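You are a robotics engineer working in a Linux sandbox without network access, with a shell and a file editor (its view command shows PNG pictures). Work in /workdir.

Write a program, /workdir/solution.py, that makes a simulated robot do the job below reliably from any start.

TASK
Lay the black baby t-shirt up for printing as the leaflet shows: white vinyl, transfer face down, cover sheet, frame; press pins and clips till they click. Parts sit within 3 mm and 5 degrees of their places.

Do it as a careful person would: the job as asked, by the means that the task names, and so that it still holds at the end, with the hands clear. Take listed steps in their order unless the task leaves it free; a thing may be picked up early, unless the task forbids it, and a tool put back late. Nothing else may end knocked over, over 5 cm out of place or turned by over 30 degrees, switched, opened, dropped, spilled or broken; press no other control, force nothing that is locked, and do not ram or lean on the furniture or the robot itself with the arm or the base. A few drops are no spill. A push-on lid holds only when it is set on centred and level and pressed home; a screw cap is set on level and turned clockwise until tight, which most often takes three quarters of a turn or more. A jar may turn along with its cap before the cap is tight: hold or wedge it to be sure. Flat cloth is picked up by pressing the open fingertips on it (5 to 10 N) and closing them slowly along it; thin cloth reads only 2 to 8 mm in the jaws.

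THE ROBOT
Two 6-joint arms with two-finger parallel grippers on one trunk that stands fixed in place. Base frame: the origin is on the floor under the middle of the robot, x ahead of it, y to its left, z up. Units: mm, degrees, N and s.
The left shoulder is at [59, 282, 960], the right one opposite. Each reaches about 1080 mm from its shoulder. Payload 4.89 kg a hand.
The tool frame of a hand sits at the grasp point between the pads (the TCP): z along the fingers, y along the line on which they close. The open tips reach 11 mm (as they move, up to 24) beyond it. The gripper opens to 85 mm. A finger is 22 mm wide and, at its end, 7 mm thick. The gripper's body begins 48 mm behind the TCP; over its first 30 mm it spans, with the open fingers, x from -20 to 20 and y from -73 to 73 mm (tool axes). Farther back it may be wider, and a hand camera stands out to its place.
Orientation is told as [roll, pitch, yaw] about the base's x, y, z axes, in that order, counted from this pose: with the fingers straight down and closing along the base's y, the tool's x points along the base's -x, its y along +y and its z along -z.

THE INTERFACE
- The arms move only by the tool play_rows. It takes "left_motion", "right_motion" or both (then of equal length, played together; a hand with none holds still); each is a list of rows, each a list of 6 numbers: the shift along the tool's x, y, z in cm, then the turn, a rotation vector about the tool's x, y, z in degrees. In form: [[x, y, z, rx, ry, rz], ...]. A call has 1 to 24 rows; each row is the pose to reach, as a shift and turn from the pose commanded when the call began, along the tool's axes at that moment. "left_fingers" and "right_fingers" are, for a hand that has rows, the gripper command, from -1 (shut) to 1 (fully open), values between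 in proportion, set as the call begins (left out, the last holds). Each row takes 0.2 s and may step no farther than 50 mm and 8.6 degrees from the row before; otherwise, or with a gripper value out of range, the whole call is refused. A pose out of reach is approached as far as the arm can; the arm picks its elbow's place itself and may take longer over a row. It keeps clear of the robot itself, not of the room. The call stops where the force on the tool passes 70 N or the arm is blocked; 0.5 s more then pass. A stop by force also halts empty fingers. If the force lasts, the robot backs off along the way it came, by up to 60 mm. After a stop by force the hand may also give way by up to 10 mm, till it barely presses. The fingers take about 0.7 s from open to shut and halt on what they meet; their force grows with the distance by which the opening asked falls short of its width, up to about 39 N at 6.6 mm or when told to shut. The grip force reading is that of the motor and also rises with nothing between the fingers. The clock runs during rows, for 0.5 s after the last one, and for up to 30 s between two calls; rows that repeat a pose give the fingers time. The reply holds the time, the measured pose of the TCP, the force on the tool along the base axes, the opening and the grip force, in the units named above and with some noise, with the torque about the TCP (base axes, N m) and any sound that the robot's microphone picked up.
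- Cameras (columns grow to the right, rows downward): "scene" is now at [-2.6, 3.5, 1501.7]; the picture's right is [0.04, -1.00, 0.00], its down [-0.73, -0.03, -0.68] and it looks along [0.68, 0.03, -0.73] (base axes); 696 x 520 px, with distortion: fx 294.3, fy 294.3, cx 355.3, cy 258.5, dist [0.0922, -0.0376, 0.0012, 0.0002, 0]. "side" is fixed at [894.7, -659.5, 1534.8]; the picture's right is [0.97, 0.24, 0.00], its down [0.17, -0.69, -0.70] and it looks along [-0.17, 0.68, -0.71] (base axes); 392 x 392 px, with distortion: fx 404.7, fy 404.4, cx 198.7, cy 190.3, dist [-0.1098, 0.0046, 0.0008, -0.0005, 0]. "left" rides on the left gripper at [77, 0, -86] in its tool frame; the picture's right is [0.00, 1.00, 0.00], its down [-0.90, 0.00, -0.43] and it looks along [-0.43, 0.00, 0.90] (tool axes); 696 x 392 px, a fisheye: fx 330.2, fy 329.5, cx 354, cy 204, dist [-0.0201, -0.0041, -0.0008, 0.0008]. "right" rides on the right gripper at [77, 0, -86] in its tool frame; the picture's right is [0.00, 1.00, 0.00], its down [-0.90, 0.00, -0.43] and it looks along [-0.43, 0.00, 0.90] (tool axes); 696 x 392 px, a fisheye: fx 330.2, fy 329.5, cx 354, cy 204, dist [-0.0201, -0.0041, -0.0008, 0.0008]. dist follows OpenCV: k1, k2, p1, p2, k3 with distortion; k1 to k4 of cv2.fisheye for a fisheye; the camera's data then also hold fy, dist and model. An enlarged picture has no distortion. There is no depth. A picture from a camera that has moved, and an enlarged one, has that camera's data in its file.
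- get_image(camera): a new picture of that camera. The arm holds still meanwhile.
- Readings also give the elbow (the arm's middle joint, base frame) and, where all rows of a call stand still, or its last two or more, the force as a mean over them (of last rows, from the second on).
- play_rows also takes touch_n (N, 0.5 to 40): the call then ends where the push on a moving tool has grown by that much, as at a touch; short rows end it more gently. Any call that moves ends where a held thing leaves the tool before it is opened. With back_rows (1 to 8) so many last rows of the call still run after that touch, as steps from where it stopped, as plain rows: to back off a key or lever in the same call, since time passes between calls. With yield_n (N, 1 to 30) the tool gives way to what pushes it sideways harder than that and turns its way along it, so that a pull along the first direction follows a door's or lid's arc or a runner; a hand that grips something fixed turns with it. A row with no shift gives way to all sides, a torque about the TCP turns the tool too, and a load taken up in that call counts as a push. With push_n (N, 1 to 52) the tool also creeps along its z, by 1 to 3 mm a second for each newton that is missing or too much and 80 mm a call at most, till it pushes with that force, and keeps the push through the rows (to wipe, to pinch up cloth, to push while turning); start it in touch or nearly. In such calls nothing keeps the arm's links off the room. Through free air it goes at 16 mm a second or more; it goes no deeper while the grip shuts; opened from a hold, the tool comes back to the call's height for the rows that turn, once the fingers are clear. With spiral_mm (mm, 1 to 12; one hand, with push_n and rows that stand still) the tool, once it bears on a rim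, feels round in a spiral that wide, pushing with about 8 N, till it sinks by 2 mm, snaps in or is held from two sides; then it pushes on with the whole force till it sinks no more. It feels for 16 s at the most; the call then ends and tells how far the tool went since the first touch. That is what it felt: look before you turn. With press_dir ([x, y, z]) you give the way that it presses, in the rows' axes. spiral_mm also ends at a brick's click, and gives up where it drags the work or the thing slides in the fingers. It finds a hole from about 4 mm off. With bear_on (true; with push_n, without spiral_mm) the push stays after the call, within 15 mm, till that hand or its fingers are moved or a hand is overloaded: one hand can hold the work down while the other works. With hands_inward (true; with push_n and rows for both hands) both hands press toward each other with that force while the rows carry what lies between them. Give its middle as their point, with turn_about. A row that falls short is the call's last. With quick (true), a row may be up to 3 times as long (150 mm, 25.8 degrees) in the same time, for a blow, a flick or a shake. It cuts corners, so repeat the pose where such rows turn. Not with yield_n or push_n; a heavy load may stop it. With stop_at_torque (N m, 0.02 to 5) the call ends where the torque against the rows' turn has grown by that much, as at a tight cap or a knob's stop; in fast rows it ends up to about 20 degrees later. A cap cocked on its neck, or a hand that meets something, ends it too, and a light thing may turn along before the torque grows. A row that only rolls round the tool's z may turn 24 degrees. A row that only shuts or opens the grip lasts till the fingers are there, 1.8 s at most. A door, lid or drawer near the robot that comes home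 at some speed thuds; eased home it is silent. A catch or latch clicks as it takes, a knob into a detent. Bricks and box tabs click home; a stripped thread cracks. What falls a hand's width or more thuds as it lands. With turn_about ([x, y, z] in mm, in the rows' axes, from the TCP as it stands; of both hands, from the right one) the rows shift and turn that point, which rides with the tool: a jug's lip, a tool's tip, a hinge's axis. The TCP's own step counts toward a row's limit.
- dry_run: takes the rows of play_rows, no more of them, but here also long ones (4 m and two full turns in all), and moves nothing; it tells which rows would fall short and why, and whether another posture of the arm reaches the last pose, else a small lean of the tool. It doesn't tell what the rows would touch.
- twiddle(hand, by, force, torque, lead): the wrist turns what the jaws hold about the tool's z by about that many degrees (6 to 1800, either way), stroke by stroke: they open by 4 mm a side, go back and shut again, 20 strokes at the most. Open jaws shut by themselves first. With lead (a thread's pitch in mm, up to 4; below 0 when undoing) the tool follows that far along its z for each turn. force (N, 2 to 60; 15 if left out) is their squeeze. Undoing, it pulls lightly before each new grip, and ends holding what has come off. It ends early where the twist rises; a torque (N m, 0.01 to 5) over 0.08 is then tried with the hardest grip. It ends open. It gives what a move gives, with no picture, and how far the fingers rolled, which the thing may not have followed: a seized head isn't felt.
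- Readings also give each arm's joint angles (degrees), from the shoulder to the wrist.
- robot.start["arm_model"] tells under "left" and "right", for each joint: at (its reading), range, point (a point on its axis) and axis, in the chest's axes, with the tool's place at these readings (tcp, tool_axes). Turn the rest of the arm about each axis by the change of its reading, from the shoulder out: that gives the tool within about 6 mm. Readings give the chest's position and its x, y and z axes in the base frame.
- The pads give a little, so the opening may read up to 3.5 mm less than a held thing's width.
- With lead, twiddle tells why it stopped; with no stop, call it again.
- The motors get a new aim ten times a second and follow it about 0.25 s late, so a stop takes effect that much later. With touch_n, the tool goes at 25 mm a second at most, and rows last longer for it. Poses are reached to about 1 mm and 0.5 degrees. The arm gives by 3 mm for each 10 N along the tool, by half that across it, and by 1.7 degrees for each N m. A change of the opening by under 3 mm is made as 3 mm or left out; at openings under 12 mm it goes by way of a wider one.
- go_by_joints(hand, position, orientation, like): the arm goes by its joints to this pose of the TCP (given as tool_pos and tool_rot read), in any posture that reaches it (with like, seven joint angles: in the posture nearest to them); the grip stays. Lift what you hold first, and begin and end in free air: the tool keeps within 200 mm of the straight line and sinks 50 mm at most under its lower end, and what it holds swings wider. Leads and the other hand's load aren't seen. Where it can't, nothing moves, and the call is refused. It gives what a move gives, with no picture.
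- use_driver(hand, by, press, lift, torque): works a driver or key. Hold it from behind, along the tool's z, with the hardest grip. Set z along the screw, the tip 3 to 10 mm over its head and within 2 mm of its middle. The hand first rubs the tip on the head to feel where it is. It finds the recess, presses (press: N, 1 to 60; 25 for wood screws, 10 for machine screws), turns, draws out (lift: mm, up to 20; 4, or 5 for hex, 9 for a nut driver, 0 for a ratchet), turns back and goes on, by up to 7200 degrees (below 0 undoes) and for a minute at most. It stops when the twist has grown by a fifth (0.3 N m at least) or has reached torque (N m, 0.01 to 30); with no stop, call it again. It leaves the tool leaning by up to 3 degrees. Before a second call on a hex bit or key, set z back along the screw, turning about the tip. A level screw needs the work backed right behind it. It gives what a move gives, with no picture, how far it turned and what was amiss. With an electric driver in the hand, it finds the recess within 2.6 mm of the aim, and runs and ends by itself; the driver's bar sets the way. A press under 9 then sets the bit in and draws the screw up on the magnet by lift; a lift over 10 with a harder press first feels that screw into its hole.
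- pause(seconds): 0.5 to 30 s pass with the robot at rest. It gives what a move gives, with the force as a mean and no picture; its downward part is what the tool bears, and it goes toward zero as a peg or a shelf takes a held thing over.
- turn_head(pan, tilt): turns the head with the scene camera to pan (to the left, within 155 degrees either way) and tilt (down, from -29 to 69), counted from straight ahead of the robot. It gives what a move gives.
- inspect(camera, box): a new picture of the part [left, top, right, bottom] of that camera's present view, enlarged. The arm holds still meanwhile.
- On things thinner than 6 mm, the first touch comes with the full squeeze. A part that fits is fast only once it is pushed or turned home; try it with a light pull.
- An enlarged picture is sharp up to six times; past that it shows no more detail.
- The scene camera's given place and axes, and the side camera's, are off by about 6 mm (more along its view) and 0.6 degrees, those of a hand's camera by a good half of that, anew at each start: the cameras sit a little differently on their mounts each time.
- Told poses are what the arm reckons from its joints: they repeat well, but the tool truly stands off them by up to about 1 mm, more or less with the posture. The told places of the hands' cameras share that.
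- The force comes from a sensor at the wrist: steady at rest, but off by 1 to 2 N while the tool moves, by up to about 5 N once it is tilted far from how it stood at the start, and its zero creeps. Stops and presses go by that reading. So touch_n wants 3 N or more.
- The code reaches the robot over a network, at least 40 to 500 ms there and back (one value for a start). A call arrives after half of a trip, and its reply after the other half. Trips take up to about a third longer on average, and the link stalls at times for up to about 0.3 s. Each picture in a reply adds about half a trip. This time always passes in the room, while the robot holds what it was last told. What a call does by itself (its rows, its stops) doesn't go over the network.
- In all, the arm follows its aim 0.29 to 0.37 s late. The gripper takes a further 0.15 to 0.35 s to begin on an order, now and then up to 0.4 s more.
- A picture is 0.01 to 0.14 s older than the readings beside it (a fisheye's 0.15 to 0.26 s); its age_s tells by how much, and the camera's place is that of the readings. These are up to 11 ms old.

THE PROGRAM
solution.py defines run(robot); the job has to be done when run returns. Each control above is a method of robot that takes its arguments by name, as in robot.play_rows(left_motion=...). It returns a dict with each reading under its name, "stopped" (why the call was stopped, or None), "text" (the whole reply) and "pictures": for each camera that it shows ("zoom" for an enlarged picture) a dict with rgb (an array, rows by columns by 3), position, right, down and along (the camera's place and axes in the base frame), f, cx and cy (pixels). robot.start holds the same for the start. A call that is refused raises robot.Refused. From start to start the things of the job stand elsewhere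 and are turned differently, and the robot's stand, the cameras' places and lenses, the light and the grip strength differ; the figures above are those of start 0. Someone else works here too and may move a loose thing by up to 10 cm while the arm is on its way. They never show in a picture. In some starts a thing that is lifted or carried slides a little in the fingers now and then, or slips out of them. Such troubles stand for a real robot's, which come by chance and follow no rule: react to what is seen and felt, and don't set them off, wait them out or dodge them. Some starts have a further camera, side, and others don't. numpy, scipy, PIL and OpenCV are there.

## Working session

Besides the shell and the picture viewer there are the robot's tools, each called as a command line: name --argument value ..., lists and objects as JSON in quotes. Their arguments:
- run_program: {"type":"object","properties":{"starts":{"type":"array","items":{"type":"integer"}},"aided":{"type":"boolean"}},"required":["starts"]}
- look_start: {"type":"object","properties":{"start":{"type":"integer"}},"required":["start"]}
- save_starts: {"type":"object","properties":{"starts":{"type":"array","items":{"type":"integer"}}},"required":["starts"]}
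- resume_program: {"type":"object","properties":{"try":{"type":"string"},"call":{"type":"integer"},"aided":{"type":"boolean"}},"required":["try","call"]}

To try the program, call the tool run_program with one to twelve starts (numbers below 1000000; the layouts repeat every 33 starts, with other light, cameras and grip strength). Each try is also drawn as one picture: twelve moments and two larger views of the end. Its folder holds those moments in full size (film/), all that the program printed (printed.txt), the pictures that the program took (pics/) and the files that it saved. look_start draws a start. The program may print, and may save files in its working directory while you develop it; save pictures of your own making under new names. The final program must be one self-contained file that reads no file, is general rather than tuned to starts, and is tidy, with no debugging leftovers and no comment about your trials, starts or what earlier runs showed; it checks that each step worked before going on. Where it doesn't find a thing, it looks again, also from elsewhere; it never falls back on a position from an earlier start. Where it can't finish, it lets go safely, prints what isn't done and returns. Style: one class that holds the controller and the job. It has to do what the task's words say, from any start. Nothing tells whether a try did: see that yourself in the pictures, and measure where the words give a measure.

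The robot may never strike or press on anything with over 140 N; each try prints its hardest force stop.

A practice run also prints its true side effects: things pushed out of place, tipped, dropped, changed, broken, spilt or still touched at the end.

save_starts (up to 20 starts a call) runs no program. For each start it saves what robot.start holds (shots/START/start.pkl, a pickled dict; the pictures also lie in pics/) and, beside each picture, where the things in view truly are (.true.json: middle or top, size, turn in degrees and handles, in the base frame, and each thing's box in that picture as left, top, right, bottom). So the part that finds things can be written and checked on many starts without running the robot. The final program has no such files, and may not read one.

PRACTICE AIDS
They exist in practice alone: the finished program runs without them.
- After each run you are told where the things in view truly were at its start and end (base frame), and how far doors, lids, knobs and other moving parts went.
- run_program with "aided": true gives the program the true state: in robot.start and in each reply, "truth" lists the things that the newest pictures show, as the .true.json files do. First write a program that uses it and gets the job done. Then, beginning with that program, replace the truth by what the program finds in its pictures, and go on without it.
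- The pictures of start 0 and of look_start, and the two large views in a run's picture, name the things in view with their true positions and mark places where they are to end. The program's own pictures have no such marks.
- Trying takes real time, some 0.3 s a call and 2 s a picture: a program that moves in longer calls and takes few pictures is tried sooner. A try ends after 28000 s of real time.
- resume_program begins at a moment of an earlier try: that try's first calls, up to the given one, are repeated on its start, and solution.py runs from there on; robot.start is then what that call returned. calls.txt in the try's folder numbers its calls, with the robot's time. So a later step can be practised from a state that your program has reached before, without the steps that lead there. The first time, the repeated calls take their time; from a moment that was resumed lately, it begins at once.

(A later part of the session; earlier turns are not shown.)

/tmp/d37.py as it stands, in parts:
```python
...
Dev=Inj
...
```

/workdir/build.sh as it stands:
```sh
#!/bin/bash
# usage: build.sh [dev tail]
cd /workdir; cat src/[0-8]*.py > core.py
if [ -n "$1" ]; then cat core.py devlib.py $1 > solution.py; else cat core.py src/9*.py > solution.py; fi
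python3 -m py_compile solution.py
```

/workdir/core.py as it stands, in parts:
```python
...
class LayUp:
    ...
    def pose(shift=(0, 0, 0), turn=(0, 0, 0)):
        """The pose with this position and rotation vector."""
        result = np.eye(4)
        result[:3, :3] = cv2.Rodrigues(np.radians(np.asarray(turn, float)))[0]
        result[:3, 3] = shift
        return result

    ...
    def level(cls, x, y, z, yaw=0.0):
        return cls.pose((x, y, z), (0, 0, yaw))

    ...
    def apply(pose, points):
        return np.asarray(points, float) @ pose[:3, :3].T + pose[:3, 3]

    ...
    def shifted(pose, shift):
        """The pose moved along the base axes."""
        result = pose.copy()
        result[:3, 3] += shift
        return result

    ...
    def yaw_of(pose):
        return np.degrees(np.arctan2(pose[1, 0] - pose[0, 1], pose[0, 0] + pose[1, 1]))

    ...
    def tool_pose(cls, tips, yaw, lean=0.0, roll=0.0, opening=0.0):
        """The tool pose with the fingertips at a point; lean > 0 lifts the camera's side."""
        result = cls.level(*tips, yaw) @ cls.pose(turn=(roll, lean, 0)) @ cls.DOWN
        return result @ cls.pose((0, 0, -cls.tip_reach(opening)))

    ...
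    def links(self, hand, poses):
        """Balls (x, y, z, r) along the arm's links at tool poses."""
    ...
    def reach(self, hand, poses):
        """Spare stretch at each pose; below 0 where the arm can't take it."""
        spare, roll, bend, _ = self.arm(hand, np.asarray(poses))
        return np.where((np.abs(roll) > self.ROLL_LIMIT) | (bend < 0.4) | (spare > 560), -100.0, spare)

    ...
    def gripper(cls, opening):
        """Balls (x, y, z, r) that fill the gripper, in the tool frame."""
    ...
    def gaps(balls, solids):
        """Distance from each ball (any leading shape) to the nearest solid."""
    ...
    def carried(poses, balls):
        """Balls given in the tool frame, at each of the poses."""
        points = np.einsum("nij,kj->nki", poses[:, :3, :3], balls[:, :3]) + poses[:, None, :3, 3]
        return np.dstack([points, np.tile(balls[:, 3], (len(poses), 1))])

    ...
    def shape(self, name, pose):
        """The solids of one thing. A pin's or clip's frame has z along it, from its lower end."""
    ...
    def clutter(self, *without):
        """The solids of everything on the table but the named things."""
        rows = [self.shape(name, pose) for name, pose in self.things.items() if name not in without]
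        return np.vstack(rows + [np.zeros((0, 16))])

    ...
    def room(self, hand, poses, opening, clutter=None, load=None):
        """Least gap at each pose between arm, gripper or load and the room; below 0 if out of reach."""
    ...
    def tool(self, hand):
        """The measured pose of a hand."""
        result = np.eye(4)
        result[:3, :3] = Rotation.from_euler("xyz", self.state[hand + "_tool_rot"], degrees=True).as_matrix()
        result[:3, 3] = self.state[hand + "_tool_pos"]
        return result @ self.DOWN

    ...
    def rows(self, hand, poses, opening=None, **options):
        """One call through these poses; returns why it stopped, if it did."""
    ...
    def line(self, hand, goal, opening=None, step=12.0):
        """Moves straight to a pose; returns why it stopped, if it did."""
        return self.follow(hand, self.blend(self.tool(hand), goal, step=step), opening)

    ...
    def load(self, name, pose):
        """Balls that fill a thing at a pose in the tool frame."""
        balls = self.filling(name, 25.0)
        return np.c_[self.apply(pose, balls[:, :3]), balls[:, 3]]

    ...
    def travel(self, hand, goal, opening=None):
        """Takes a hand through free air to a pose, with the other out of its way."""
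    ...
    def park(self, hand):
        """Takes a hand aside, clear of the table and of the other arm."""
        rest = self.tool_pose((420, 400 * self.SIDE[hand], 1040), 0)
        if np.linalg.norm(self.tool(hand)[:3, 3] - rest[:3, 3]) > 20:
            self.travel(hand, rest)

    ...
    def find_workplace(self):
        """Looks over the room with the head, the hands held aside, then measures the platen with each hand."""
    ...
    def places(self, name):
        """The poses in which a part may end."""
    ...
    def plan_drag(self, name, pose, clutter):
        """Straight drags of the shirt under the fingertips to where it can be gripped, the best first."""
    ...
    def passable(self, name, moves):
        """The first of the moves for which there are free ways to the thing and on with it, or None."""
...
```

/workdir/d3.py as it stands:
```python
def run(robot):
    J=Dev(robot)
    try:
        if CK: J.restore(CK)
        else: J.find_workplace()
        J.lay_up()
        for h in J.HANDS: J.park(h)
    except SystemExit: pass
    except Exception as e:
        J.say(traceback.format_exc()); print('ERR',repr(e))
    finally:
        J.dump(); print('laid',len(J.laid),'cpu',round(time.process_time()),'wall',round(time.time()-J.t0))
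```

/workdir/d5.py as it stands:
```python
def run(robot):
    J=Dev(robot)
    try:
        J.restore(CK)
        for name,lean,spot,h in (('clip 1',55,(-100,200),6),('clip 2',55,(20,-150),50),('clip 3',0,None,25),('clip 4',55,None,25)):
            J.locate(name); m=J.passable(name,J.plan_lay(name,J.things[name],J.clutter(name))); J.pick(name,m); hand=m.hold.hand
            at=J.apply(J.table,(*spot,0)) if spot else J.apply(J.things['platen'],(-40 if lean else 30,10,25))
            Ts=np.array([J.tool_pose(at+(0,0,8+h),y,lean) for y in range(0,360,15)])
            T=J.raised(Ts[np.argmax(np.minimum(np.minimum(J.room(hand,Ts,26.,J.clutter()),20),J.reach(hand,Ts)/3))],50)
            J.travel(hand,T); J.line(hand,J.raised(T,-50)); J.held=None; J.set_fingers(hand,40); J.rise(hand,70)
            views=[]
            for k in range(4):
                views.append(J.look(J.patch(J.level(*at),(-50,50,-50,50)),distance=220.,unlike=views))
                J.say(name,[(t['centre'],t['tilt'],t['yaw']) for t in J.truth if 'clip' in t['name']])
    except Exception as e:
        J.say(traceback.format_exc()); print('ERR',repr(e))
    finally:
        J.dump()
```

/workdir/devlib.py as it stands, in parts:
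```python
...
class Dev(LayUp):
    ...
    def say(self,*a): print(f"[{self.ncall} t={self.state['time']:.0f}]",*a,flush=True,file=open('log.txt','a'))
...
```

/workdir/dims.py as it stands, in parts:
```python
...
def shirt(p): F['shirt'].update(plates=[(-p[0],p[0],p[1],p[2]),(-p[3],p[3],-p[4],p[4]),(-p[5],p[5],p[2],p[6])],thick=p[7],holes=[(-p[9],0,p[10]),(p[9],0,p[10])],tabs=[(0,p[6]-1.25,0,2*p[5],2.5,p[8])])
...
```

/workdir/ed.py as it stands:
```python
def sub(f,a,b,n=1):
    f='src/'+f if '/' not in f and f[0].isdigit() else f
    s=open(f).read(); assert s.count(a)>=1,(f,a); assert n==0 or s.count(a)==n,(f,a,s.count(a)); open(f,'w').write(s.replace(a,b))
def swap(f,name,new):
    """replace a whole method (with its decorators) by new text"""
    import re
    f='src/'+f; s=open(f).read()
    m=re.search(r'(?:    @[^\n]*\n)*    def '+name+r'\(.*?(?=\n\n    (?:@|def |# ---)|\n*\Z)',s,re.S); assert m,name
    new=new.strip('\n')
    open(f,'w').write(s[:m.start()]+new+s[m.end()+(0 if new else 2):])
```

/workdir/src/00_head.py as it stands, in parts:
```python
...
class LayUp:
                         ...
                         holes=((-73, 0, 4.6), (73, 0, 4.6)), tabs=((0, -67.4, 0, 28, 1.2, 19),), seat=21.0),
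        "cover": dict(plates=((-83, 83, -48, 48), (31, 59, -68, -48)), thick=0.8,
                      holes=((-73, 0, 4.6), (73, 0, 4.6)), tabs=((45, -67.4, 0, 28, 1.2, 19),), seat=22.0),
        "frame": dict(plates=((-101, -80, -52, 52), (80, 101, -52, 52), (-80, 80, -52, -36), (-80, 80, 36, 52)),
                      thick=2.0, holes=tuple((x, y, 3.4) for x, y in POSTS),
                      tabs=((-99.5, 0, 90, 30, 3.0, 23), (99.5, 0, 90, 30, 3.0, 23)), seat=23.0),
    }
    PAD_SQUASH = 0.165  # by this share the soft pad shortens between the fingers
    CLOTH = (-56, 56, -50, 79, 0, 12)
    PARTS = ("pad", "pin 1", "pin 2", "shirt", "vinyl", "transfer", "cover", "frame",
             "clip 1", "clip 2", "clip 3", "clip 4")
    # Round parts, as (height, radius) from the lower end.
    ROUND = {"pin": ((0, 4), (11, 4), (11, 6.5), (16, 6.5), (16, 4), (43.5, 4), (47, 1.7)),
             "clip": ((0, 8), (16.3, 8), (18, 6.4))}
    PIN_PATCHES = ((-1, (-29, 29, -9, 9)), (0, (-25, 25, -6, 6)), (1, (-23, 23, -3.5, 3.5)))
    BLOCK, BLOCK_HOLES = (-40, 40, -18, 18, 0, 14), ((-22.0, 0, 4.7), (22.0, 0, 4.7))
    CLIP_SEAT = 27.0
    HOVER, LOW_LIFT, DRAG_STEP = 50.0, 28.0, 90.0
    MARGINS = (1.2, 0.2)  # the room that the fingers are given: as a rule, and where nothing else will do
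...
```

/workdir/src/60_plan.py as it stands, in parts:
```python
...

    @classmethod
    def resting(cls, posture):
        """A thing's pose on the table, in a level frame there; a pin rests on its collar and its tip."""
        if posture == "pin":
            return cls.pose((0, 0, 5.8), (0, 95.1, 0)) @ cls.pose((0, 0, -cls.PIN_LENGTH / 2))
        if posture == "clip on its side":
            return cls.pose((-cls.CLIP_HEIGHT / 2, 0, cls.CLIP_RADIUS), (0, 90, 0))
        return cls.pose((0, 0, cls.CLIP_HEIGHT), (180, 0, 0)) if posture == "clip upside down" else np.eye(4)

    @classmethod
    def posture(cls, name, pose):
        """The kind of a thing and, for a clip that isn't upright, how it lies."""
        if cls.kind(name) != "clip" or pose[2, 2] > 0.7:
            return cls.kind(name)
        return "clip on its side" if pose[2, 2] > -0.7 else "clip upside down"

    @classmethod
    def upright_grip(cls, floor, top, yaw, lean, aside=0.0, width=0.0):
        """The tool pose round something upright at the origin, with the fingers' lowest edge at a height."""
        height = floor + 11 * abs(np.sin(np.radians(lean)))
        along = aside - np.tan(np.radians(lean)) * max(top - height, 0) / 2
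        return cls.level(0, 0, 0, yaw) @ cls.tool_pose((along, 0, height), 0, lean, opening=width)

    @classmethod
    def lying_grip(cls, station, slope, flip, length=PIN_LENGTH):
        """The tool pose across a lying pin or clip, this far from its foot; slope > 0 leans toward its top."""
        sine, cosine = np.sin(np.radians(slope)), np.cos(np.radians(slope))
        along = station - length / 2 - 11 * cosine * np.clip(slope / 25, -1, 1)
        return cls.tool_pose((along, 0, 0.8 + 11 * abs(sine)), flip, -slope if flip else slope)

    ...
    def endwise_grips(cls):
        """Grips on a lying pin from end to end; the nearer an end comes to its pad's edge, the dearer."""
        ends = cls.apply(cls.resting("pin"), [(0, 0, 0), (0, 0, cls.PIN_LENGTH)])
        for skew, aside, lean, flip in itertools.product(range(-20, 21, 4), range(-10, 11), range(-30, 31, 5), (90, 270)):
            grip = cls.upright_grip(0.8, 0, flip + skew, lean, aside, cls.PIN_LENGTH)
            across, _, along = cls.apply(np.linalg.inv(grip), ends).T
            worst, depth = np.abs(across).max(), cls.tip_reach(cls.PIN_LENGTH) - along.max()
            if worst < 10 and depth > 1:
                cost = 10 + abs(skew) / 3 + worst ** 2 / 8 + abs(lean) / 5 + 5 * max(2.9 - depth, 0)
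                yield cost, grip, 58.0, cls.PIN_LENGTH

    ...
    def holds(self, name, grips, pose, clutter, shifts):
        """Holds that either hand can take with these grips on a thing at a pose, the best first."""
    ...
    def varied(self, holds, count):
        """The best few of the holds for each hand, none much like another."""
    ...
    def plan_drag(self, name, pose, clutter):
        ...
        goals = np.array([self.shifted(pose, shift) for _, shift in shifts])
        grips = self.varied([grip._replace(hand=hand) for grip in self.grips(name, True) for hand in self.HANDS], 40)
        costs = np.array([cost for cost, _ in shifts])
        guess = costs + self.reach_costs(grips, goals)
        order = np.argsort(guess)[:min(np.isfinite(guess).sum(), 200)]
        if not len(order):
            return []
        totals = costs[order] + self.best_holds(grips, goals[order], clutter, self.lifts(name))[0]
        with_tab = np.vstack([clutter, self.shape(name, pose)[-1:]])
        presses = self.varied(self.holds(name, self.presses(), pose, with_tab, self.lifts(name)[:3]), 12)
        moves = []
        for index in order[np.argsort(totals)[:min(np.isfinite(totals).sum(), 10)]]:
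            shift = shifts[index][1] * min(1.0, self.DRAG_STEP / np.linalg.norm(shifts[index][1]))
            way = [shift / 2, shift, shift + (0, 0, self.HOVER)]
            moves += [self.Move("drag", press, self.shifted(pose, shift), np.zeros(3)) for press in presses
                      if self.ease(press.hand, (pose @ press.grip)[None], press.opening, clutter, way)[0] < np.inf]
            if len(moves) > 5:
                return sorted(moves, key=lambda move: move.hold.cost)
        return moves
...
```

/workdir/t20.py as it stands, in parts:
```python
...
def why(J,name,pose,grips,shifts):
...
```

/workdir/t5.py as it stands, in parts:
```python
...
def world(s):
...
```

View /workdir/v/l26.png

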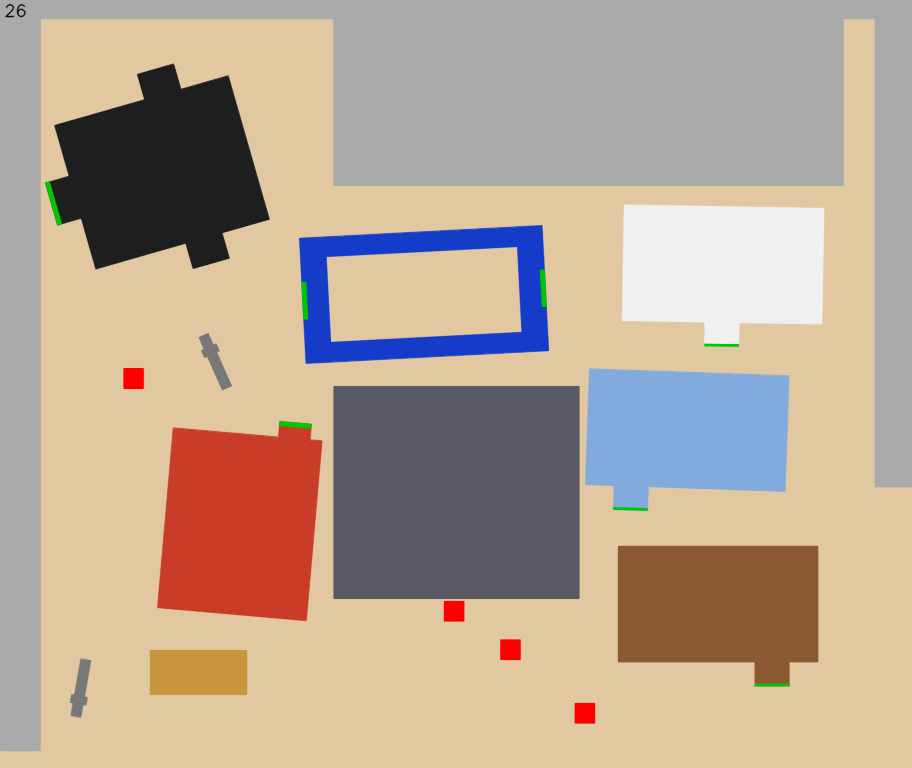

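```bash
cd /workdir; export OMP_NUM_THREADS=1 OPENBLAS_NUM_THREADS=1; cp -r src src_bak6; cat > e1.py <<'E'
from ed import *
sub('60_plan.py','''        for skew, aside, lean, flip in itertools.product(range(-20, 21, 4), range(-10, 11), range(-30, 31, 5), (90, 270)):
''','''        for skew, aside, lean, flip in itertools.product(range(-20, 21, 4), range(-10, 11), range(-30, 31, 5),
                                                         (90, 270)):
''')
swap('60_plan.py','presses','''
    @classmethod
    @functools.cache
    def cloth_presses(cls):
        """Ways to set the fingertips on the shirt's cloth, for dragging it."""
        x0, x1, y0, y1, _, top = cls.CLOTH
        found = []
        for x, y, yaw, lean, opening in itertools.product(
                np.linspace(x0 + 14, x1 - 14, 5), np.linspace(y0 + 14, y1 - 14, 5), range(0, 360, 15),
                range(-48, 49, 12), (0.0, 44.0)):
            grip = cls.level(x, y, 0, yaw) @ cls.upright_grip(top, 0, 0, lean, width=opening)
            tips = cls.apply(cls.level(x, y, 0, yaw), [(0, -opening / 2, 0), (0, opening / 2, 0)])[:, :2]
            if np.all((tips > (x0 + 12, y0 + 12)) & (tips < (x1 - 12, y1 - 12))):
                off_centre = np.hypot(x - (x0 + x1) / 2, y - (y0 + y1) / 2)
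                found.append(cls.Hold(abs(lean) / 8 + off_centre / 8 + 5 * (opening == 0), None, grip, opening, 0.0))
        return sorted(found, key=lambda hold: hold.cost)

    @classmethod
    @functools.cache
    def board_presses(cls):
        """Ways to set the shut fingertips' lower edge on an ear or the neck of the board that carries the shirt."""
        found = []
        for (x, y), yaw, lean in itertools.product(cls.BOARD_SPOTS, range(0, 360, 5), range(-54, 55, 3)):
            if abs(lean) > 10:
                aside = -11 * np.sign(lean) * np.cos(np.radians(lean))
                grip = cls.level(x, y, 0) @ cls.upright_grip(cls.FLAT["shirt"]["thick"], 0, yaw, lean, aside)
                found.append(cls.Hold(20 + abs(lean) / 8, None, grip, 0.0, 0.0))
        return sorted(found, key=lambda hold: hold.cost)
''')
sub('60_plan.py','''        with_tab = np.vstack([clutter, self.shape(name, pose)[-1:]])
        presses = self.varied(self.holds(name, self.presses(), pose, with_tab, self.lifts(name)[:3]), 12)
''','''        *_, cloth, tab = self.shape(name, pose)
        lifts = self.lifts(name)[:3]
        presses = self.varied(self.holds(name, self.cloth_presses(), pose, np.vstack([clutter, tab]), lifts), 12)
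        presses += self.varied(self.holds(name, self.board_presses(), pose, np.vstack([clutter, cloth, tab]), lifts), 8)
''')
sub('00_head.py','''    CLOTH = (-56, 56, -50, 79, 0, 12)
''','''    CLOTH = (-56, 56, -50, 79, 0, 12)
    BOARD_SPOTS = ((-76, 0), (76, 0))
''')
E
python3 e1.py; ./build.sh d3.py; cat > t23.py <<'E'
from t20 import *
J=world(26)
for lean in (30,-30):
    aside=-11*np.sign(lean)*np.cos(np.radians(lean)); g=J.upright_grip(2.5,0,0,lean,aside)
    b=J.carried(g[None],J.gripper(0.0))[0]; i=np.argsort(b[:,2]-b[:,3])[:4]; print(lean,b[i].round(1))
for s in range(32):
    J=world(s); p=np.linalg.inv(J.table)@J.things['shirt']; print(s,J.table[:2,3],J.apply(p,(0,28.5,0))[:2].round(),round(J.yaw_of(p)),end=' | ')
E
python3 t23.py; python3 t6.py 26
```

```text
30 [[-0.4 -1.   3.9  1. ]
 [-0.4 -6.5  3.9  1. ]
 [-0.4  1.   3.9  1. ]
 [-0.4  6.5  3.9  1. ]]
-30 [[ 0.4 -6.5  3.9  1. ]
 [ 0.4 -1.   3.9  1. ]
 [ 0.4  1.   3.9  1. ]
 [ 0.4  6.5  3.9  1. ]]
0 [840.  50.] [140. 237.] -165 | 1 [ 840. -100.] [184. 251.] -39 | 2 [890.  50.] [119. 252.] 140 | 3 [890. 100.] [114. 246.] -118 | 4 [840. -50.] [109. 228.] 5 | 5 [840. -50.] [150. 236.] 126 | 6 [ 840. -100.] [125. 217.] -94 | 7 [890. -50.] [125. 256.] -43 | 8 [890.  50.] [154. 219.] 101 | 9 [890. -50.] [116. 213.] -88 | 10 [840.  50.] [ 85. 232.] -93 | 11 [840. -50.] [140. 234.] -93 | 12 [890. -50.] [110. 214.] -93 | 13 [890.   0.] [ 95. 206.] -90 | 14 [890. -50.] [ 91. 251.] 129 | 15 [840.   0.] [144. 250.] -84 | 16 [890. -50.] [ 99. 210.] 90 | 17 [840. -50.] [163. 239.] -146 | 18 [ 890. -100.] [ 98. 244.] -92 | 19 [840.   0.] [ 93. 213.] -88 | 20 [890.   0.] [170. 223.] 102 | 21 [ 840. -100.] [113. 232.] -167 | 22 [890. 100.] [131. 211.] -86 | 23 [890. 100.] [121. 221.] 174 | 24 [840.   0.] [120. 239.] -88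 | 25 [890. -50.] [113. 232.] 154 | 26 [890. -50.] [174. 255.] 16 | 27 [890. -50.] [140. 232.] 19 | 28 [ 890. -100.] [ 96. 227.] -86 | 29 [890.  50.] [167. 239.] -20 | 30 [890.   0.] [166. 257.] 157 | 31 [840. 100.] [157. 228.] -23 | 26 FAIL pin 1:shift:r-20/w47/c29 SHIRT:NONE clip 4:lay:r-10/w16/c21/out2 18s
```

```bash
cd /workdir; export OMP_NUM_THREADS=1 OPENBLAS_NUM_THREADS=1; cat > t24.py <<'E'
from t20 import *
J=world(26); rest={h:J.tool_pose((420,400*J.SIDE[h],1040),0) for h in J.HANDS}; J.tool=lambda h:rest[h]
for n in ('pad','pin 1','pin 2'): J.things[n]=J.places(n)[0]; J.laid.append(n)
name='shirt'; pose=J.things[name]
why(J,name,pose,J.board_presses(),J.lifts(name)[:3])
why(J,name,pose,J.board_presses(),J.lifts(name)[:2])
*_,cloth,tab=J.shape(name,pose)
for m in J.MARGINS:
    J.margin=m
    H=J.holds(name,J.board_presses(),pose,np.vstack([J.clutter(name),cloth,tab]),J.lifts(name)[:3]); print(m,len(H),[round(h.cost) for h in H[:5]])
    M=J.plan_drag(name,pose,J.clutter(name)); print(len(M),[ (m.goal[:2,3]-pose[:2,3]).round() for m in M[:5]], J.passable(name,M) is not None)
    M=J.plan_drag(name,pose,J.clutter(name,'clip 1')); print(len(M),[ (m.goal[:2,3]-pose[:2,3]).round() for m in M[:5]])
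E
python3 t24.py
```

```text
     left 0.0 0.0 25 [ 7. 74. -1. 31. 24. 15.] [ 0.47  0.41 -0.78] [-0.59 -0.51 -0.63]
     right 0.0 0.0 26 [-34.  84. 145. -30.  -4.   3.] [ 0.63  0.46 -0.63] [-0.51 -0.37 -0.78]
     left 0.0 0.0 25 [ 7. 74. -1. 31. 27. 31.] [ 0.47  0.41 -0.78] [0.59 0.51 0.63]
     right 0.0 0.0 26 [-34.  84. 145. -30.  -4.   3.] [ 0.63  0.46 -0.63] [-0.51 -0.37 -0.78]
1.2 0 []
0 [] False
0 []
0.2 0 []
0 [] False
0 []
```

```bash
cd /workdir; for d in src_bak1 src_bak2 src_bak3 src_bak4; do echo $d; grep -n -A8 "links = \[" $d/20_body.py; done; grep -l "blocked" runs/*/log.txt runs/*/printed.txt runs/*/calls.txt 2>/dev/null | head -20; ls runs | head -30 | tr '\n' ' '
```

```text
src_bak1
30:        links = [((base + elbow) / 2 + 138 * inward, elbow + 138 * inward, 3, 58),
31-                 (elbow + 138 * inward, elbow - 10 * inward, 3, 62),
32-                 (elbow + 7 * inward, knuckle - 127 * inward, 11, 62),
33-                 (knuckle - 147 * inward, knuckle - 90 * inward, 3, 62),
34-                 (knuckle - 90 * inward, knuckle, 3, 50),
35-                 (knuckle, wrist + 0.1 * (wrist - knuckle), 4, 48),
36-                 (wrist - 20 * along, wrist + 90 * along, 5, 45)]
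37-        return np.stack([np.c_[a + (b - a) * share, np.full(len(a), radius)]
38-                         for a, b, count, radius in links for share in np.linspace(0, 1, count)], 1)
src_bak2
30:        links = [((base + elbow) / 2 + 138 * inward, elbow + 138 * inward, 3, 58),
31-                 (elbow + 138 * inward, elbow - 10 * inward, 3, 62),
32-                 (elbow + 7 * inward, knuckle - 127 * inward, 11, 62),
33-                 (knuckle - 147 * inward, knuckle - 90 * inward, 3, 62),
34-                 (knuckle - 90 * inward, knuckle, 3, 50),
35-                 (knuckle, wrist + 0.1 * (wrist - knuckle), 4, 48),
36-                 (wrist - 20 * along, wrist + 90 * along, 5, 45)]
37-        return np.stack([np.c_[a + (b - a) * share, np.full(len(a), radius)]
38-                         for a, b, count, radius in links for share in np.linspace(0, 1, count)], 1)
src_bak3
30:        links = [((base + elbow) / 2 + 138 * inward, elbow + 138 * inward, 3, 58),
31-                 (elbow + 138 * inward, elbow - 10 * inward, 3, 62),
32-                 (elbow + 7 * inward, knuckle - 127 * inward, 11, 62),
33-                 (knuckle - 147 * inward, knuckle - 90 * inward, 3, 62),
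34-                 (knuckle - 90 * inward, knuckle, 3, 50),
35-                 (knuckle, wrist + 0.1 * (wrist - knuckle), 4, 48),
36-                 (wrist - 20 * along, wrist + 90 * along, 5, 45)]
37-        return np.stack([np.c_[a + (b - a) * share, np.full(len(a), radius)]
38-                         for a, b, count, radius in links for share in np.linspace(0, 1, count)], 1)
src_bak4
30:        links = [((base + elbow) / 2 + 138 * inward, elbow + 138 * inward, 3, 58),
31-                 (elbow + 138 * inward, elbow - 10 * inward, 3, 62),
32-                 (elbow + 7 * inward, knuckle - 127 * inward, 11, 62),
33-                 (knuckle - 147 * inward, knuckle - 90 * inward, 3, 62),
34-                 (knuckle - 90 * inward, knuckle, 3, 50),
35-                 (knuckle, wrist + 0.1 * (wrist - knuckle), 4, 48),
36-                 (wrist - 20 * along, wrist + 90 * along, 5, 45)]
37-        return np.stack([np.c_[a + (b - a) * share, np.full(len(a), radius)]
38-                         for a, b, count, radius in links for share in np.linspace(0, 1, count)], 1)
runs/011_start18/printed.txt
002_start0 003_start0 004_start0 005_start0 006_start0 006_start3 006_start7 007_start1 007_start12 007_start15 007_start18 007_start3 007_start7 008_start12 009_start18 010_start18 011_start18 012_start18 013_start18 014_start18 015_start18 016_start18 017_start18 018_start18 019_start18 020_start18 021_start18 022_start18 023_start33 023_start34 
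```

```bash
cd /workdir; grep -n -B3 -A3 "blocked" runs/011_start18/printed.txt | cut -c1-330 | head -50; grep -n -A12 "def links" runs/011_start18/solution.py; cat d4.py | head -30; grep -n "" d5.py | head -20
```

```text
18-[34 t=271] lifted 8.1 [ 0.6  0.7 -0.1] [0.02, 0.04, 0.0]
19-[44 t=286]    >> stopped in row 7 (left hand): TOUCH
20-[44 t=286] touch True [-0.05  0.19 11.03 -0.09  0.2   0.33] [-0.4 -0.5  0. ]
21:[46 t=289]    >> the left forearm leant on something, up to 76 N | hardest press of base, trunk or arm so far: 76 N | stops so far: 1 | stopped in row 6 (left hand): the arm was blocked (forearm on something outside); the commanded pose is now the measured one
22-[46 t=289] pushed [-0.24  4.96 11.94  0.76  0.19  0.18] [-0.6  0.5  0.2] 8.1
23-[48 t=291]    >> the left forearm leant on something, up to 16 N | hardest press of base, trunk or arm so far: 76 N | stops so far: 1
24-[49 t=293]    >> the left forearm leant on something, up to 13 N | hardest press of base, trunk or arm so far: 76 N | stops so far: 1
def run(robot):
    J=Dev(robot); J.restore(CK); hand='right'
    from PIL import Image
    def shot(tag):
        r=robot.inspect(camera='left',box=[230,100,470,340])['pictures']['zoom']; Image.fromarray(r['rgb']).save(f'z_{tag}.png')
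    t0=J.tool(hand); c=J.apply(J.things['platen'],(0,-40,10))
    # left camera low, from the left side
    best=None
    for yaw in range(0,360,15):
        for lean in (-30,-40,-20,40,50,60):
            pose=J.tool_pose((0,0,0),yaw,lean); cam=pose@J.LENS
            pose=J.shifted(pose,c-270*cam[:3,2]-cam[:3,3]); cam=pose@J.LENS
            if cam[1,2]<-0.6 and cam[0,2]>-0.2 and J.room('left',[pose],85.,J.clutter())[0]>15:
                if best is None or cam[2,2]>best[0]: best=(cam[2,2],pose,yaw,lean)
    print(best[0],best[2:],best[1][:3,3])
    path=J.route('left',J.tool('left'),best[1],85.); J.follow('left',path,85.)
    for i,h in enumerate((30,10,0,-4,-8,-11,-14)):
        J.line(hand,J.raised(t0,h),step=3.); shot(i); print(h,J.force(hand),J.state['right_wrist_torque'])
    J.set_fingers(hand,18.); shot(7)
1:def run(robot):
2:    J=Dev(robot)
3:    try:
4:        J.restore(CK)
5:        for name,lean,spot,h in (('clip 1',55,(-100,200),6),('clip 2',55,(20,-150),50),('clip 3',0,None,25),('clip 4',55,None,25)):
6:            J.locate(name); m=J.passable(name,J.plan_lay(name,J.things[name],J.clutter(name))); J.pick(name,m); hand=m.hold.hand
7:            at=J.apply(J.table,(*spot,0)) if spot else J.apply(J.things['platen'],(-40 if lean else 30,10,25))
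8:            Ts=np.array([J.tool_pose(at+(0,0,8+h),y,lean) for y in range(0,360,15)])
9:            T=J.raised(Ts[np.argmax(np.minimum(np.minimum(J.room(hand,Ts,26.,J.clutter()),20),J.reach(hand,Ts)/3))],50)
10:            J.travel(hand,T); J.line(hand,J.raised(T,-50)); J.held=None; J.set_fingers(hand,40); J.rise(hand,70)
11:            views=[]
12:            for k in range(4):
13:                views.append(J.look(J.patch(J.level(*at),(-50,50,-50,50)),distance=220.,unlike=views))
14:                J.say(name,[(t['centre'],t['tilt'],t['yaw']) for t in J.truth if 'clip' in t['name']])
15:    except Exception as e:
16:        J.say(traceback.format_exc()); print('ERR',repr(e))
17:    finally:
18:        J.dump()
```

```bash
cd /workdir; head -30 runs/011_start18/printed.txt | cut -c1-220; ls runs/011_start18 runs/011_start18/pics | head -40; sed -n 1,5p runs/011_start18/calls.txt | cut -c1-300; tail -12 runs/011_start18/calls.txt | cut -c1-400
```

```text
[0 t=191] == pin 1
[2 t=196] pin 1 right lean -35.0
[4 t=201] remeasure pin 1 0.38 [ 0.   -0.54  0.    0.36 -0.   -0.  ]
[7 t=209]    >> stopped in row 21 (right hand): TOUCH
[7 t=209] down True [ 0.21 -0.39 -1.03] [ 1.8 -1.1  0.9]
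[8 t=211] width 8.1 42.0 [ 2.  -1.1  1. ]
[10 t=214] lifted 8.1 [ 2.  -0.9  0. ] [0.15, 0.22, -0.24]
[16 t=225]    >> stopped in row 11 (right hand): TOUCH
[16 t=225] touch True [ 0.07 -0.3   7.83 -0.03 -0.2  -0.2 ] [ 0.6 -0.1 -1.1]
[18 t=234]    >> the right tool went since the first touch: [0.6, -2.5, -12.5] | heard: snap | stopped in row 6 (right hand): it sank and bears again, or is held from two sides; the commanded pose is now the measured one
[18 t=234] pushed [ 2.93 -0.47 -1.57  0.41 -9.3   0.93] [-5.1 -1.6  3.3] 8.1
[22 t=239] == pin 2
[24 t=243] pin 2 left lean 49.999999999999986
[28 t=257] remeasure pin 2 0.49 [-0.   -0.48 -1.05 -0.1  -0.   -0.  ]
[31 t=265]    >> stopped in row 21 (left hand): TOUCH
[31 t=265] down True [ 0.19 -0.04 -0.67] [1.  1.4 1.2]
[32 t=267] width 8.1 41.6 [0.3 1.  0.9]
[34 t=271] lifted 8.1 [ 0.6  0.7 -0.1] [0.02, 0.04, 0.0]
[44 t=286]    >> stopped in row 7 (left hand): TOUCH
[44 t=286] touch True [-0.05  0.19 11.03 -0.09  0.2   0.33] [-0.4 -0.5  0. ]
[46 t=289]    >> the left forearm leant on something, up to 76 N | hardest press of base, trunk or arm so far: 76 N | stops so far: 1 | stopped in row 6 (left hand): the arm was blocked (forearm on something outside); th
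[46 t=289] pushed [-0.24  4.96 11.94  0.76  0.19  0.18] [-0.6  0.5  0.2] 8.1
[48 t=291]    >> the left forearm leant on something, up to 16 N | hardest press of base, trunk or arm so far: 76 N | stops so far: 1
[49 t=293]    >> the left forearm leant on something, up to 13 N | hardest press of base, trunk or arm so far: 76 N | stops so far: 1
[50 t=293] == end
cpu 2.707348237 wall 99.34029221534729
runs/011_start18:
calls.txt
film
film.png
log.pkl
pics
printed.txt
solution.py

runs/011_start18/pics:
109_zoom.json
109_zoom.png
111_zoom.json
111_zoom.png
114_zoom.json
114_zoom.png
122_zoom.json
122_zoom.png
124_zoom.json
124_zoom.png
126_zoom.json
126_zoom.png
129_zoom.json
129_zoom.png
131_zoom.json
131_zoom.png
135_zoom.json
135_zoom.png
137_zoom.json
137_zoom.png
142_zoom.json
142_zoom.png
150_zoom.json
150_zoom.png
152_zoom.json
152_zoom.png
159_zoom.json
159_zoom.png
161_zoom.json
161_zoom.png
1 1.8 s play_rows
2 5.9 s play_rows
3 7.9 s play_rows
4 10.9 s play_rows
5 12.3 s turn_head
122 279.6 s play_rows
123 281.1 s play_rows
124 282.5 s play_rows
125 283.9 s play_rows
126 284.1 s inspect
127 286.3 s play_rows
128 286.5 s inspect
129 288.9 s play_rows
130 289.1 s inspect
131 290.8 s play_rows
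132 292.8 s play_rows
133 293.0 s inspect
```

```bash
cd /workdir; export OMP_NUM_THREADS=1 OPENBLAS_NUM_THREADS=1; cat > d8.py <<'E'
def run(robot):
    # forearm clearance calibration against the worktop's edge
    J=Dev(robot)
    try:
        J.find_workplace(); J.say('table',J.table[:3,3])
        hand='left'
        rng=np.random.default_rng(1)
        T=np.array([J.tool_pose((x,y,z),yaw,lean) for x in (900,950,1000) for y in range(0,220,10) for z in (790,) for yaw in range(0,360,10) for lean in range(-54,55,6)])
        T=T[J.reach(hand,T)>8]
        L=J.links(hand,T); g=J.gaps(L,J.furniture); which=g.argmin(1); gm=g.min(1)
        ok=(gm>12)&(gm<20); T,which=T[ok],which[ok]
        ok=J.room(hand,T,0.0,J.clutter())>5; T,which=T[ok],which[ok]
        hb=J.gaps(J.carried(T,J.gripper(0.0)),J.furniture).min(1)>60; T,which=T[hb],which[hb]
        J.say(collections.Counter(which.tolist()))
        for ball in sorted(set(which.tolist())):
            C=T[which==ball]; C=C[np.argsort(J.reach(hand,C))]
            for t in (C[0],C[len(C)//2]):
                L=J.links(hand,t[None])[0]; 
                d=np.array([J.gaps(L[ball:ball+1]+np.r_[e,0],J.furniture)[0]-J.gaps(L[ball:ball+1],J.furniture)[0] for e in np.eye(3)])
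                try: J.travel(hand,t,0.0)
                except J.Setback as e: J.say('skip',e); continue
                for k in range(40):
                    J.heard=''
                    nxt=J.shifted(J.tool(hand),(0,2.5,0))
                    if J.reach(hand,nxt[None])[0]<0: J.say('reach end'); break
                    J.rows(hand,[nxt,nxt])
                    if 'leant' in J.heard or 'blocked' in J.heard: break
                L=J.links(hand,J.tool(hand)[None])[0]; g=J.gaps(L,J.furniture)
                J.say('CAL ball',ball,g.argmin(),'gap',g.min().round(1),'dir',d.round(2),'k',k,'leant' in J.heard,'tool',J.tool(hand).round(3).tolist())
                J.line(hand,t)
        J.park(hand)
    except Exception as e:
        J.say(traceback.format_exc()); print('ERR',repr(e))
E
./build.sh d8.py
```

```text
(no output)
```

run_program --starts '[26]' --aided true

```text
start 26: the program ran to its end; ended at 550 s after 325 calls; force stops 0; side effects: none; picture: runs/038_start26/film.png
truly, at the start (base frame, mm): silicone pad middle [780.0, 130.0, 732.0], turned -95.0 degrees; black baby t-shirt middle [1064.0, 205.0, 735.0], turned 16.0 degrees; white vinyl sheet middle [842.0, -242.0, 729.0], turned -92.0 degrees; sunrise transfer card middle [980.0, -272.0, 729.0], turned -91.0 degrees; brown cover sheet middle [697.0, -268.0, 729.0], turned -90.0 degrees; hold-down frame middle [965.0, -23.0, 732.0], turned -87.0 degrees; register pin middle [637.0, 263.0, 726.0], turned -10.0 degrees; register pin middle [909.0, 151.0, 726.0], turned -156.0 degrees; push clip middle [895.0, 219.0, 729.0], turned -58.0 degrees; push clip middle [616.0, -157.0, 729.0], turned 128.0 degrees; push clip middle [669.0, -95.0, 729.0], turned 12.0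 degrees; push clip middle [701.0, -48.0, 729.0], turned -108.0 degrees; microfibre cloth middle [782.0, 502.0, 903.0], its own corners [[658.0, 372.0, 903.0], [902.0, 376.0, 904.0], [900.0, 623.0, 903.0], [657.0, 619.0, 904.0]], 100% lying open; pin block middle [650.0, 165.0, 727.0], turned -90.0 degrees; sponge middle [960.0, 390.0, 916.0]
truly, at the end (base frame, mm): silicone pad middle [780.0, 130.0, 732.0], turned -95.0 degrees; black baby t-shirt middle [1064.0, 205.0, 735.0], turned 16.0 degrees; white vinyl sheet middle [842.0, -242.0, 729.0], turned -92.0 degrees; sunrise transfer card middle [980.0, -272.0, 729.0], turned -91.0 degrees; brown cover sheet middle [697.0, -268.0, 729.0], turned -90.0 degrees; hold-down frame middle [965.0, -23.0, 732.0], turned -87.0 degrees; register pin middle [637.0, 263.0, 726.0], turned -10.0 degrees; register pin middle [909.0, 151.0, 726.0], turned -156.0 degrees; push clip middle [895.0, 219.0, 729.0], turned -58.0 degrees; push clip middle [616.0, -157.0, 729.0], turned 128.0 degrees; push clip middle [669.0, -95.0, 729.0], turned 12.0 degrees; push clip middle [701.0, -48.0, 729.0], turned -108.0 degrees; microfibre cloth middle [782.0, 502.0, 903.0], its own corners [[658.0, 372.0, 903.0], [902.0, 376.0, 904.0], [900.0, 623.0, 903.0], [657.0, 619.0, 904.0]], 100% lying open
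```

```bash
cd /workdir; cut -c1-170 runs/038_start26/log.txt | grep -v "^\[.*platen\|stock" | tail -50
```

```text
[22 t=46] calibrated right 0.86 [782.48 -50.12 741.88]
[39 t=85] calibrated left 0.89 [782.54 -50.45 742.81]
[39 t=85] table [890.54 -50.21 720.81]
[39 t=85] Counter({17: 286, 16: 73, 12: 10, 13: 6, 11: 2})
[58 t=117]    >> the left forearm leant on something, up to 5 N 0.0 85.2
[58 t=117] CAL ball 11 17 gap -8.9 dir [ 0.   -0.73  0.68] k 17 True tool [[-0.378, -0.769, 0.515, 987.2], [-0.454, 0.639, 0.621, 230.3], [-0.807, 0.001, -0.591, 803.4], 
[59 t=119]    >> the left forearm leant on something, up to 5 N 0.0 85.2
[82 t=161]    >> the left forearm leant on something, up to 13 N 0.0 85.2
[82 t=161] CAL ball 11 17 gap -8.8 dir [ 0.   -0.73  0.68] k 18 True tool [[0.377, 0.763, 0.525, 986.6], [0.449, -0.646, 0.617, 229.3], [0.81, 0.003, -0.586, 804.7], [0.0
[83 t=163]    >> the left forearm leant on something, up to 11 N 0.0 85.2
[102 t=200]    >> the left forearm leant on something, up to 19 N 0.0 85.2
[102 t=200] CAL ball 12 17 gap -9.3 dir [ 0.   -0.81  0.58] k 14 True tool [[-0.377, -0.766, 0.521, 986.4], [-0.453, 0.643, 0.617, 229.9], [-0.808, -0.003, -0.589, 804.5]
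[103 t=202]    >> the left forearm leant on something, up to 19 N 0.0 85.2
[116 t=219]    >> the left forearm leant on something, up to 11 N 0.0 85.2
[116 t=219] CAL ball 12 17 gap -7.3 dir [ 0.   -0.79  0.62] k 11 True tool [[-0.457, -0.64, 0.617, 984.9], [-0.377, 0.768, 0.518, 205.2], [-0.806, 0.004, -0.592, 804.4], 
[117 t=221]    >> the left forearm leant on something, up to 11 N 0.0 85.2
[133 t=255]    >> the left forearm leant on something, up to 20 N 0.0 85.2
[133 t=255] CAL ball 13 17 gap -5.9 dir [ 0.   -0.93  0.37] k 11 True tool [[0.512, 0.495, 0.702, 981.9], [0.291, -0.869, 0.401, 176.9], [0.808, -0.001, -0.589, 803.3], [
[134 t=257]    >> the left forearm leant on something, up to 20 N 0.0 85.2
[149 t=288]    >> the left forearm leant on something, up to 11 N 0.0 85.2
[149 t=288] CAL ball 13 17 gap -5.9 dir [ 0.   -0.93  0.36] k 10 True tool [[-0.551, -0.343, 0.76, 981.2], [-0.2, 0.939, 0.279, 148.7], [-0.81, 0.002, -0.586, 804.1], [0.
[150 t=290]    >> the left forearm leant on something, up to 11 N 0.0 85.2
[193 t=355] CAL ball 16 31 gap -3.4 dir [0. 0. 1.] k 39 False tool [[0.565, -0.762, 0.318, 992.0], [-0.668, -0.648, -0.366, 215.5], [0.485, -0.006, -0.875, 806.5], [0.0, 
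[235 t=410] CAL ball 16 31 gap 7.2 dir [0. 0. 1.] k 39 False tool [[0.556, -0.764, 0.328, 941.2], [-0.66, -0.645, -0.384, 200.4], [0.505, -0.003, -0.863, 811.3], [0.0, 0.
[279 t=478] CAL ball 17 31 gap -6.6 dir [-0.46 -0.    0.89] k 39 False tool [[0.008, 1.0, -0.003, 950.4], [0.809, -0.008, -0.588, 180.0], [-0.588, 0.003, -0.809, 810.5], 
[322 t=537] CAL ball 17 16 gap 11.0 dir [ 0.   -0.36  0.93] k 39 False tool [[-0.754, -0.498, 0.427, 938.9], [-0.425, 0.867, 0.261, 263.3], [-0.5, 0.015, -0.866, 811.9], 
```

```bash
cd /workdir; export OMP_NUM_THREADS=1 OPENBLAS_NUM_THREADS=1; cat > t25.py <<'E'
from t20 import *
import ast
J=world(26)
for l in open('runs/038_start26/log.txt'):
    if 'CAL' in l:
        T=np.array(ast.literal_eval(l.split('tool ')[1])); L=J.links('left',T[None])[0]; g=J.gaps(L,J.furniture[:2]); print('True' in l, g[6:21].round().astype(int), L[17,:3].round(), L[6,:3].round(), L[16,:3].round())
print(J.furniture[0,9:15])
E
python3 t25.py; python3 - <<'E'
import pickle,numpy as np
np.set_printoptions(suppress=True,precision=1)
s=pickle.load(open('/workdir/shots/26/start.pkl','rb')); 
for j in s['arm_model']['left'] if isinstance(s['arm_model']['left'],list) else s['arm_model']['left'].items(): print(j)
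E
```

```text
True [129  95  64  39  23  11   2  -3  -3   2  11  -9  19  47  59] [815. 244. 896.] [ 461.  312. 1051.] [810. 224. 896.]
True [131  97  66  40  24  12   2  -3  -3   2  11  -8  19  47  59] [813. 243. 894.] [ 460.  312. 1053.] [808. 224. 894.]
True [131  97  66  41  25  12   3  -3  -3   2  10  -9  19  46  58] [813. 244. 895.] [ 460.  312. 1054.] [808. 225. 895.]
True [146 111  78  50  30  16   4  -3  -3   4  12  -7  21  48  60] [797. 242. 886.] [ 456.  310. 1069.] [792. 223. 886.]
True [157 121  87  57  33  17   4  -3  -2   5  14  -5  22  50  62] [781. 240. 876.] [ 452.  308. 1080.] [776. 221. 876.]
True [163 127  93  61  35  18   4  -4  -3   5  14  -5  22  50  62] [772. 240. 871.] [ 450.  307. 1086.] [766. 221. 871.]
False [194 164 138 116 101  87  73  59  45  31  17  17  17  17  29] [818. 449. 985.] [ 452.  421. 1125.] [818. 429. 985.]
False [200 200 188 159 134 113  94  75  55  36  17  17  17  17  29] [767. 439. 985.] [ 425.  416. 1177.] [767. 419. 985.]
False [161 135 114 100  92  84  75  67  58  50  42  42  42  42  54] [ 845.  465. 1010.] [ 463.  429. 1093.] [ 846.  445. 1010.]
False [200 200 189 159 132 111  91  71  51  32  12  12  12  12  24] [761. 356. 980.] [ 422.  373. 1177.] [759. 336. 980.]
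[897.5 673.5 886.5 312.5 376.5  19.5]
('at', [-1.38, 10.34, 0.0, 87.91, 98.28, 89.98, -1.36])
('range', [[-170.0, 170.0], [-95.0, 112.0], [0.0, 0.0], [2.0, 164.0], [-66.0, 273.0], [-170.0, 170.0], [-175.0, 175.0]])
('point', [[60.0, 420.0, 0.0], [63.3, 282.0, 0.0], [63.3, 282.0, 0.0], [136.4, 414.8, 418.1], [524.2, 424.2, 361.9], [527.3, 297.2, 361.9], [627.3, 299.6, 261.9]])
('axis', [[0.0, 0.0, -1.0], [-0.0241, 0.9997, 0.0], [0.0, 0.0, 0.0], [-0.0241, 0.9997, 0.0], [0.0241, -0.9997, 0.0], [0.9997, 0.0241, 0.0006], [-0.0007, 0.0004, 1.0]])
('slides', [False, False, False, False, False, False, False])
('tcp', [627.4, 299.6, 119.9])
('tool_axes', [[-1.0, -0.0004, -0.0007], [-0.0004, 1.0, -0.0004], [0.0007, -0.0004, -1.0]])
```

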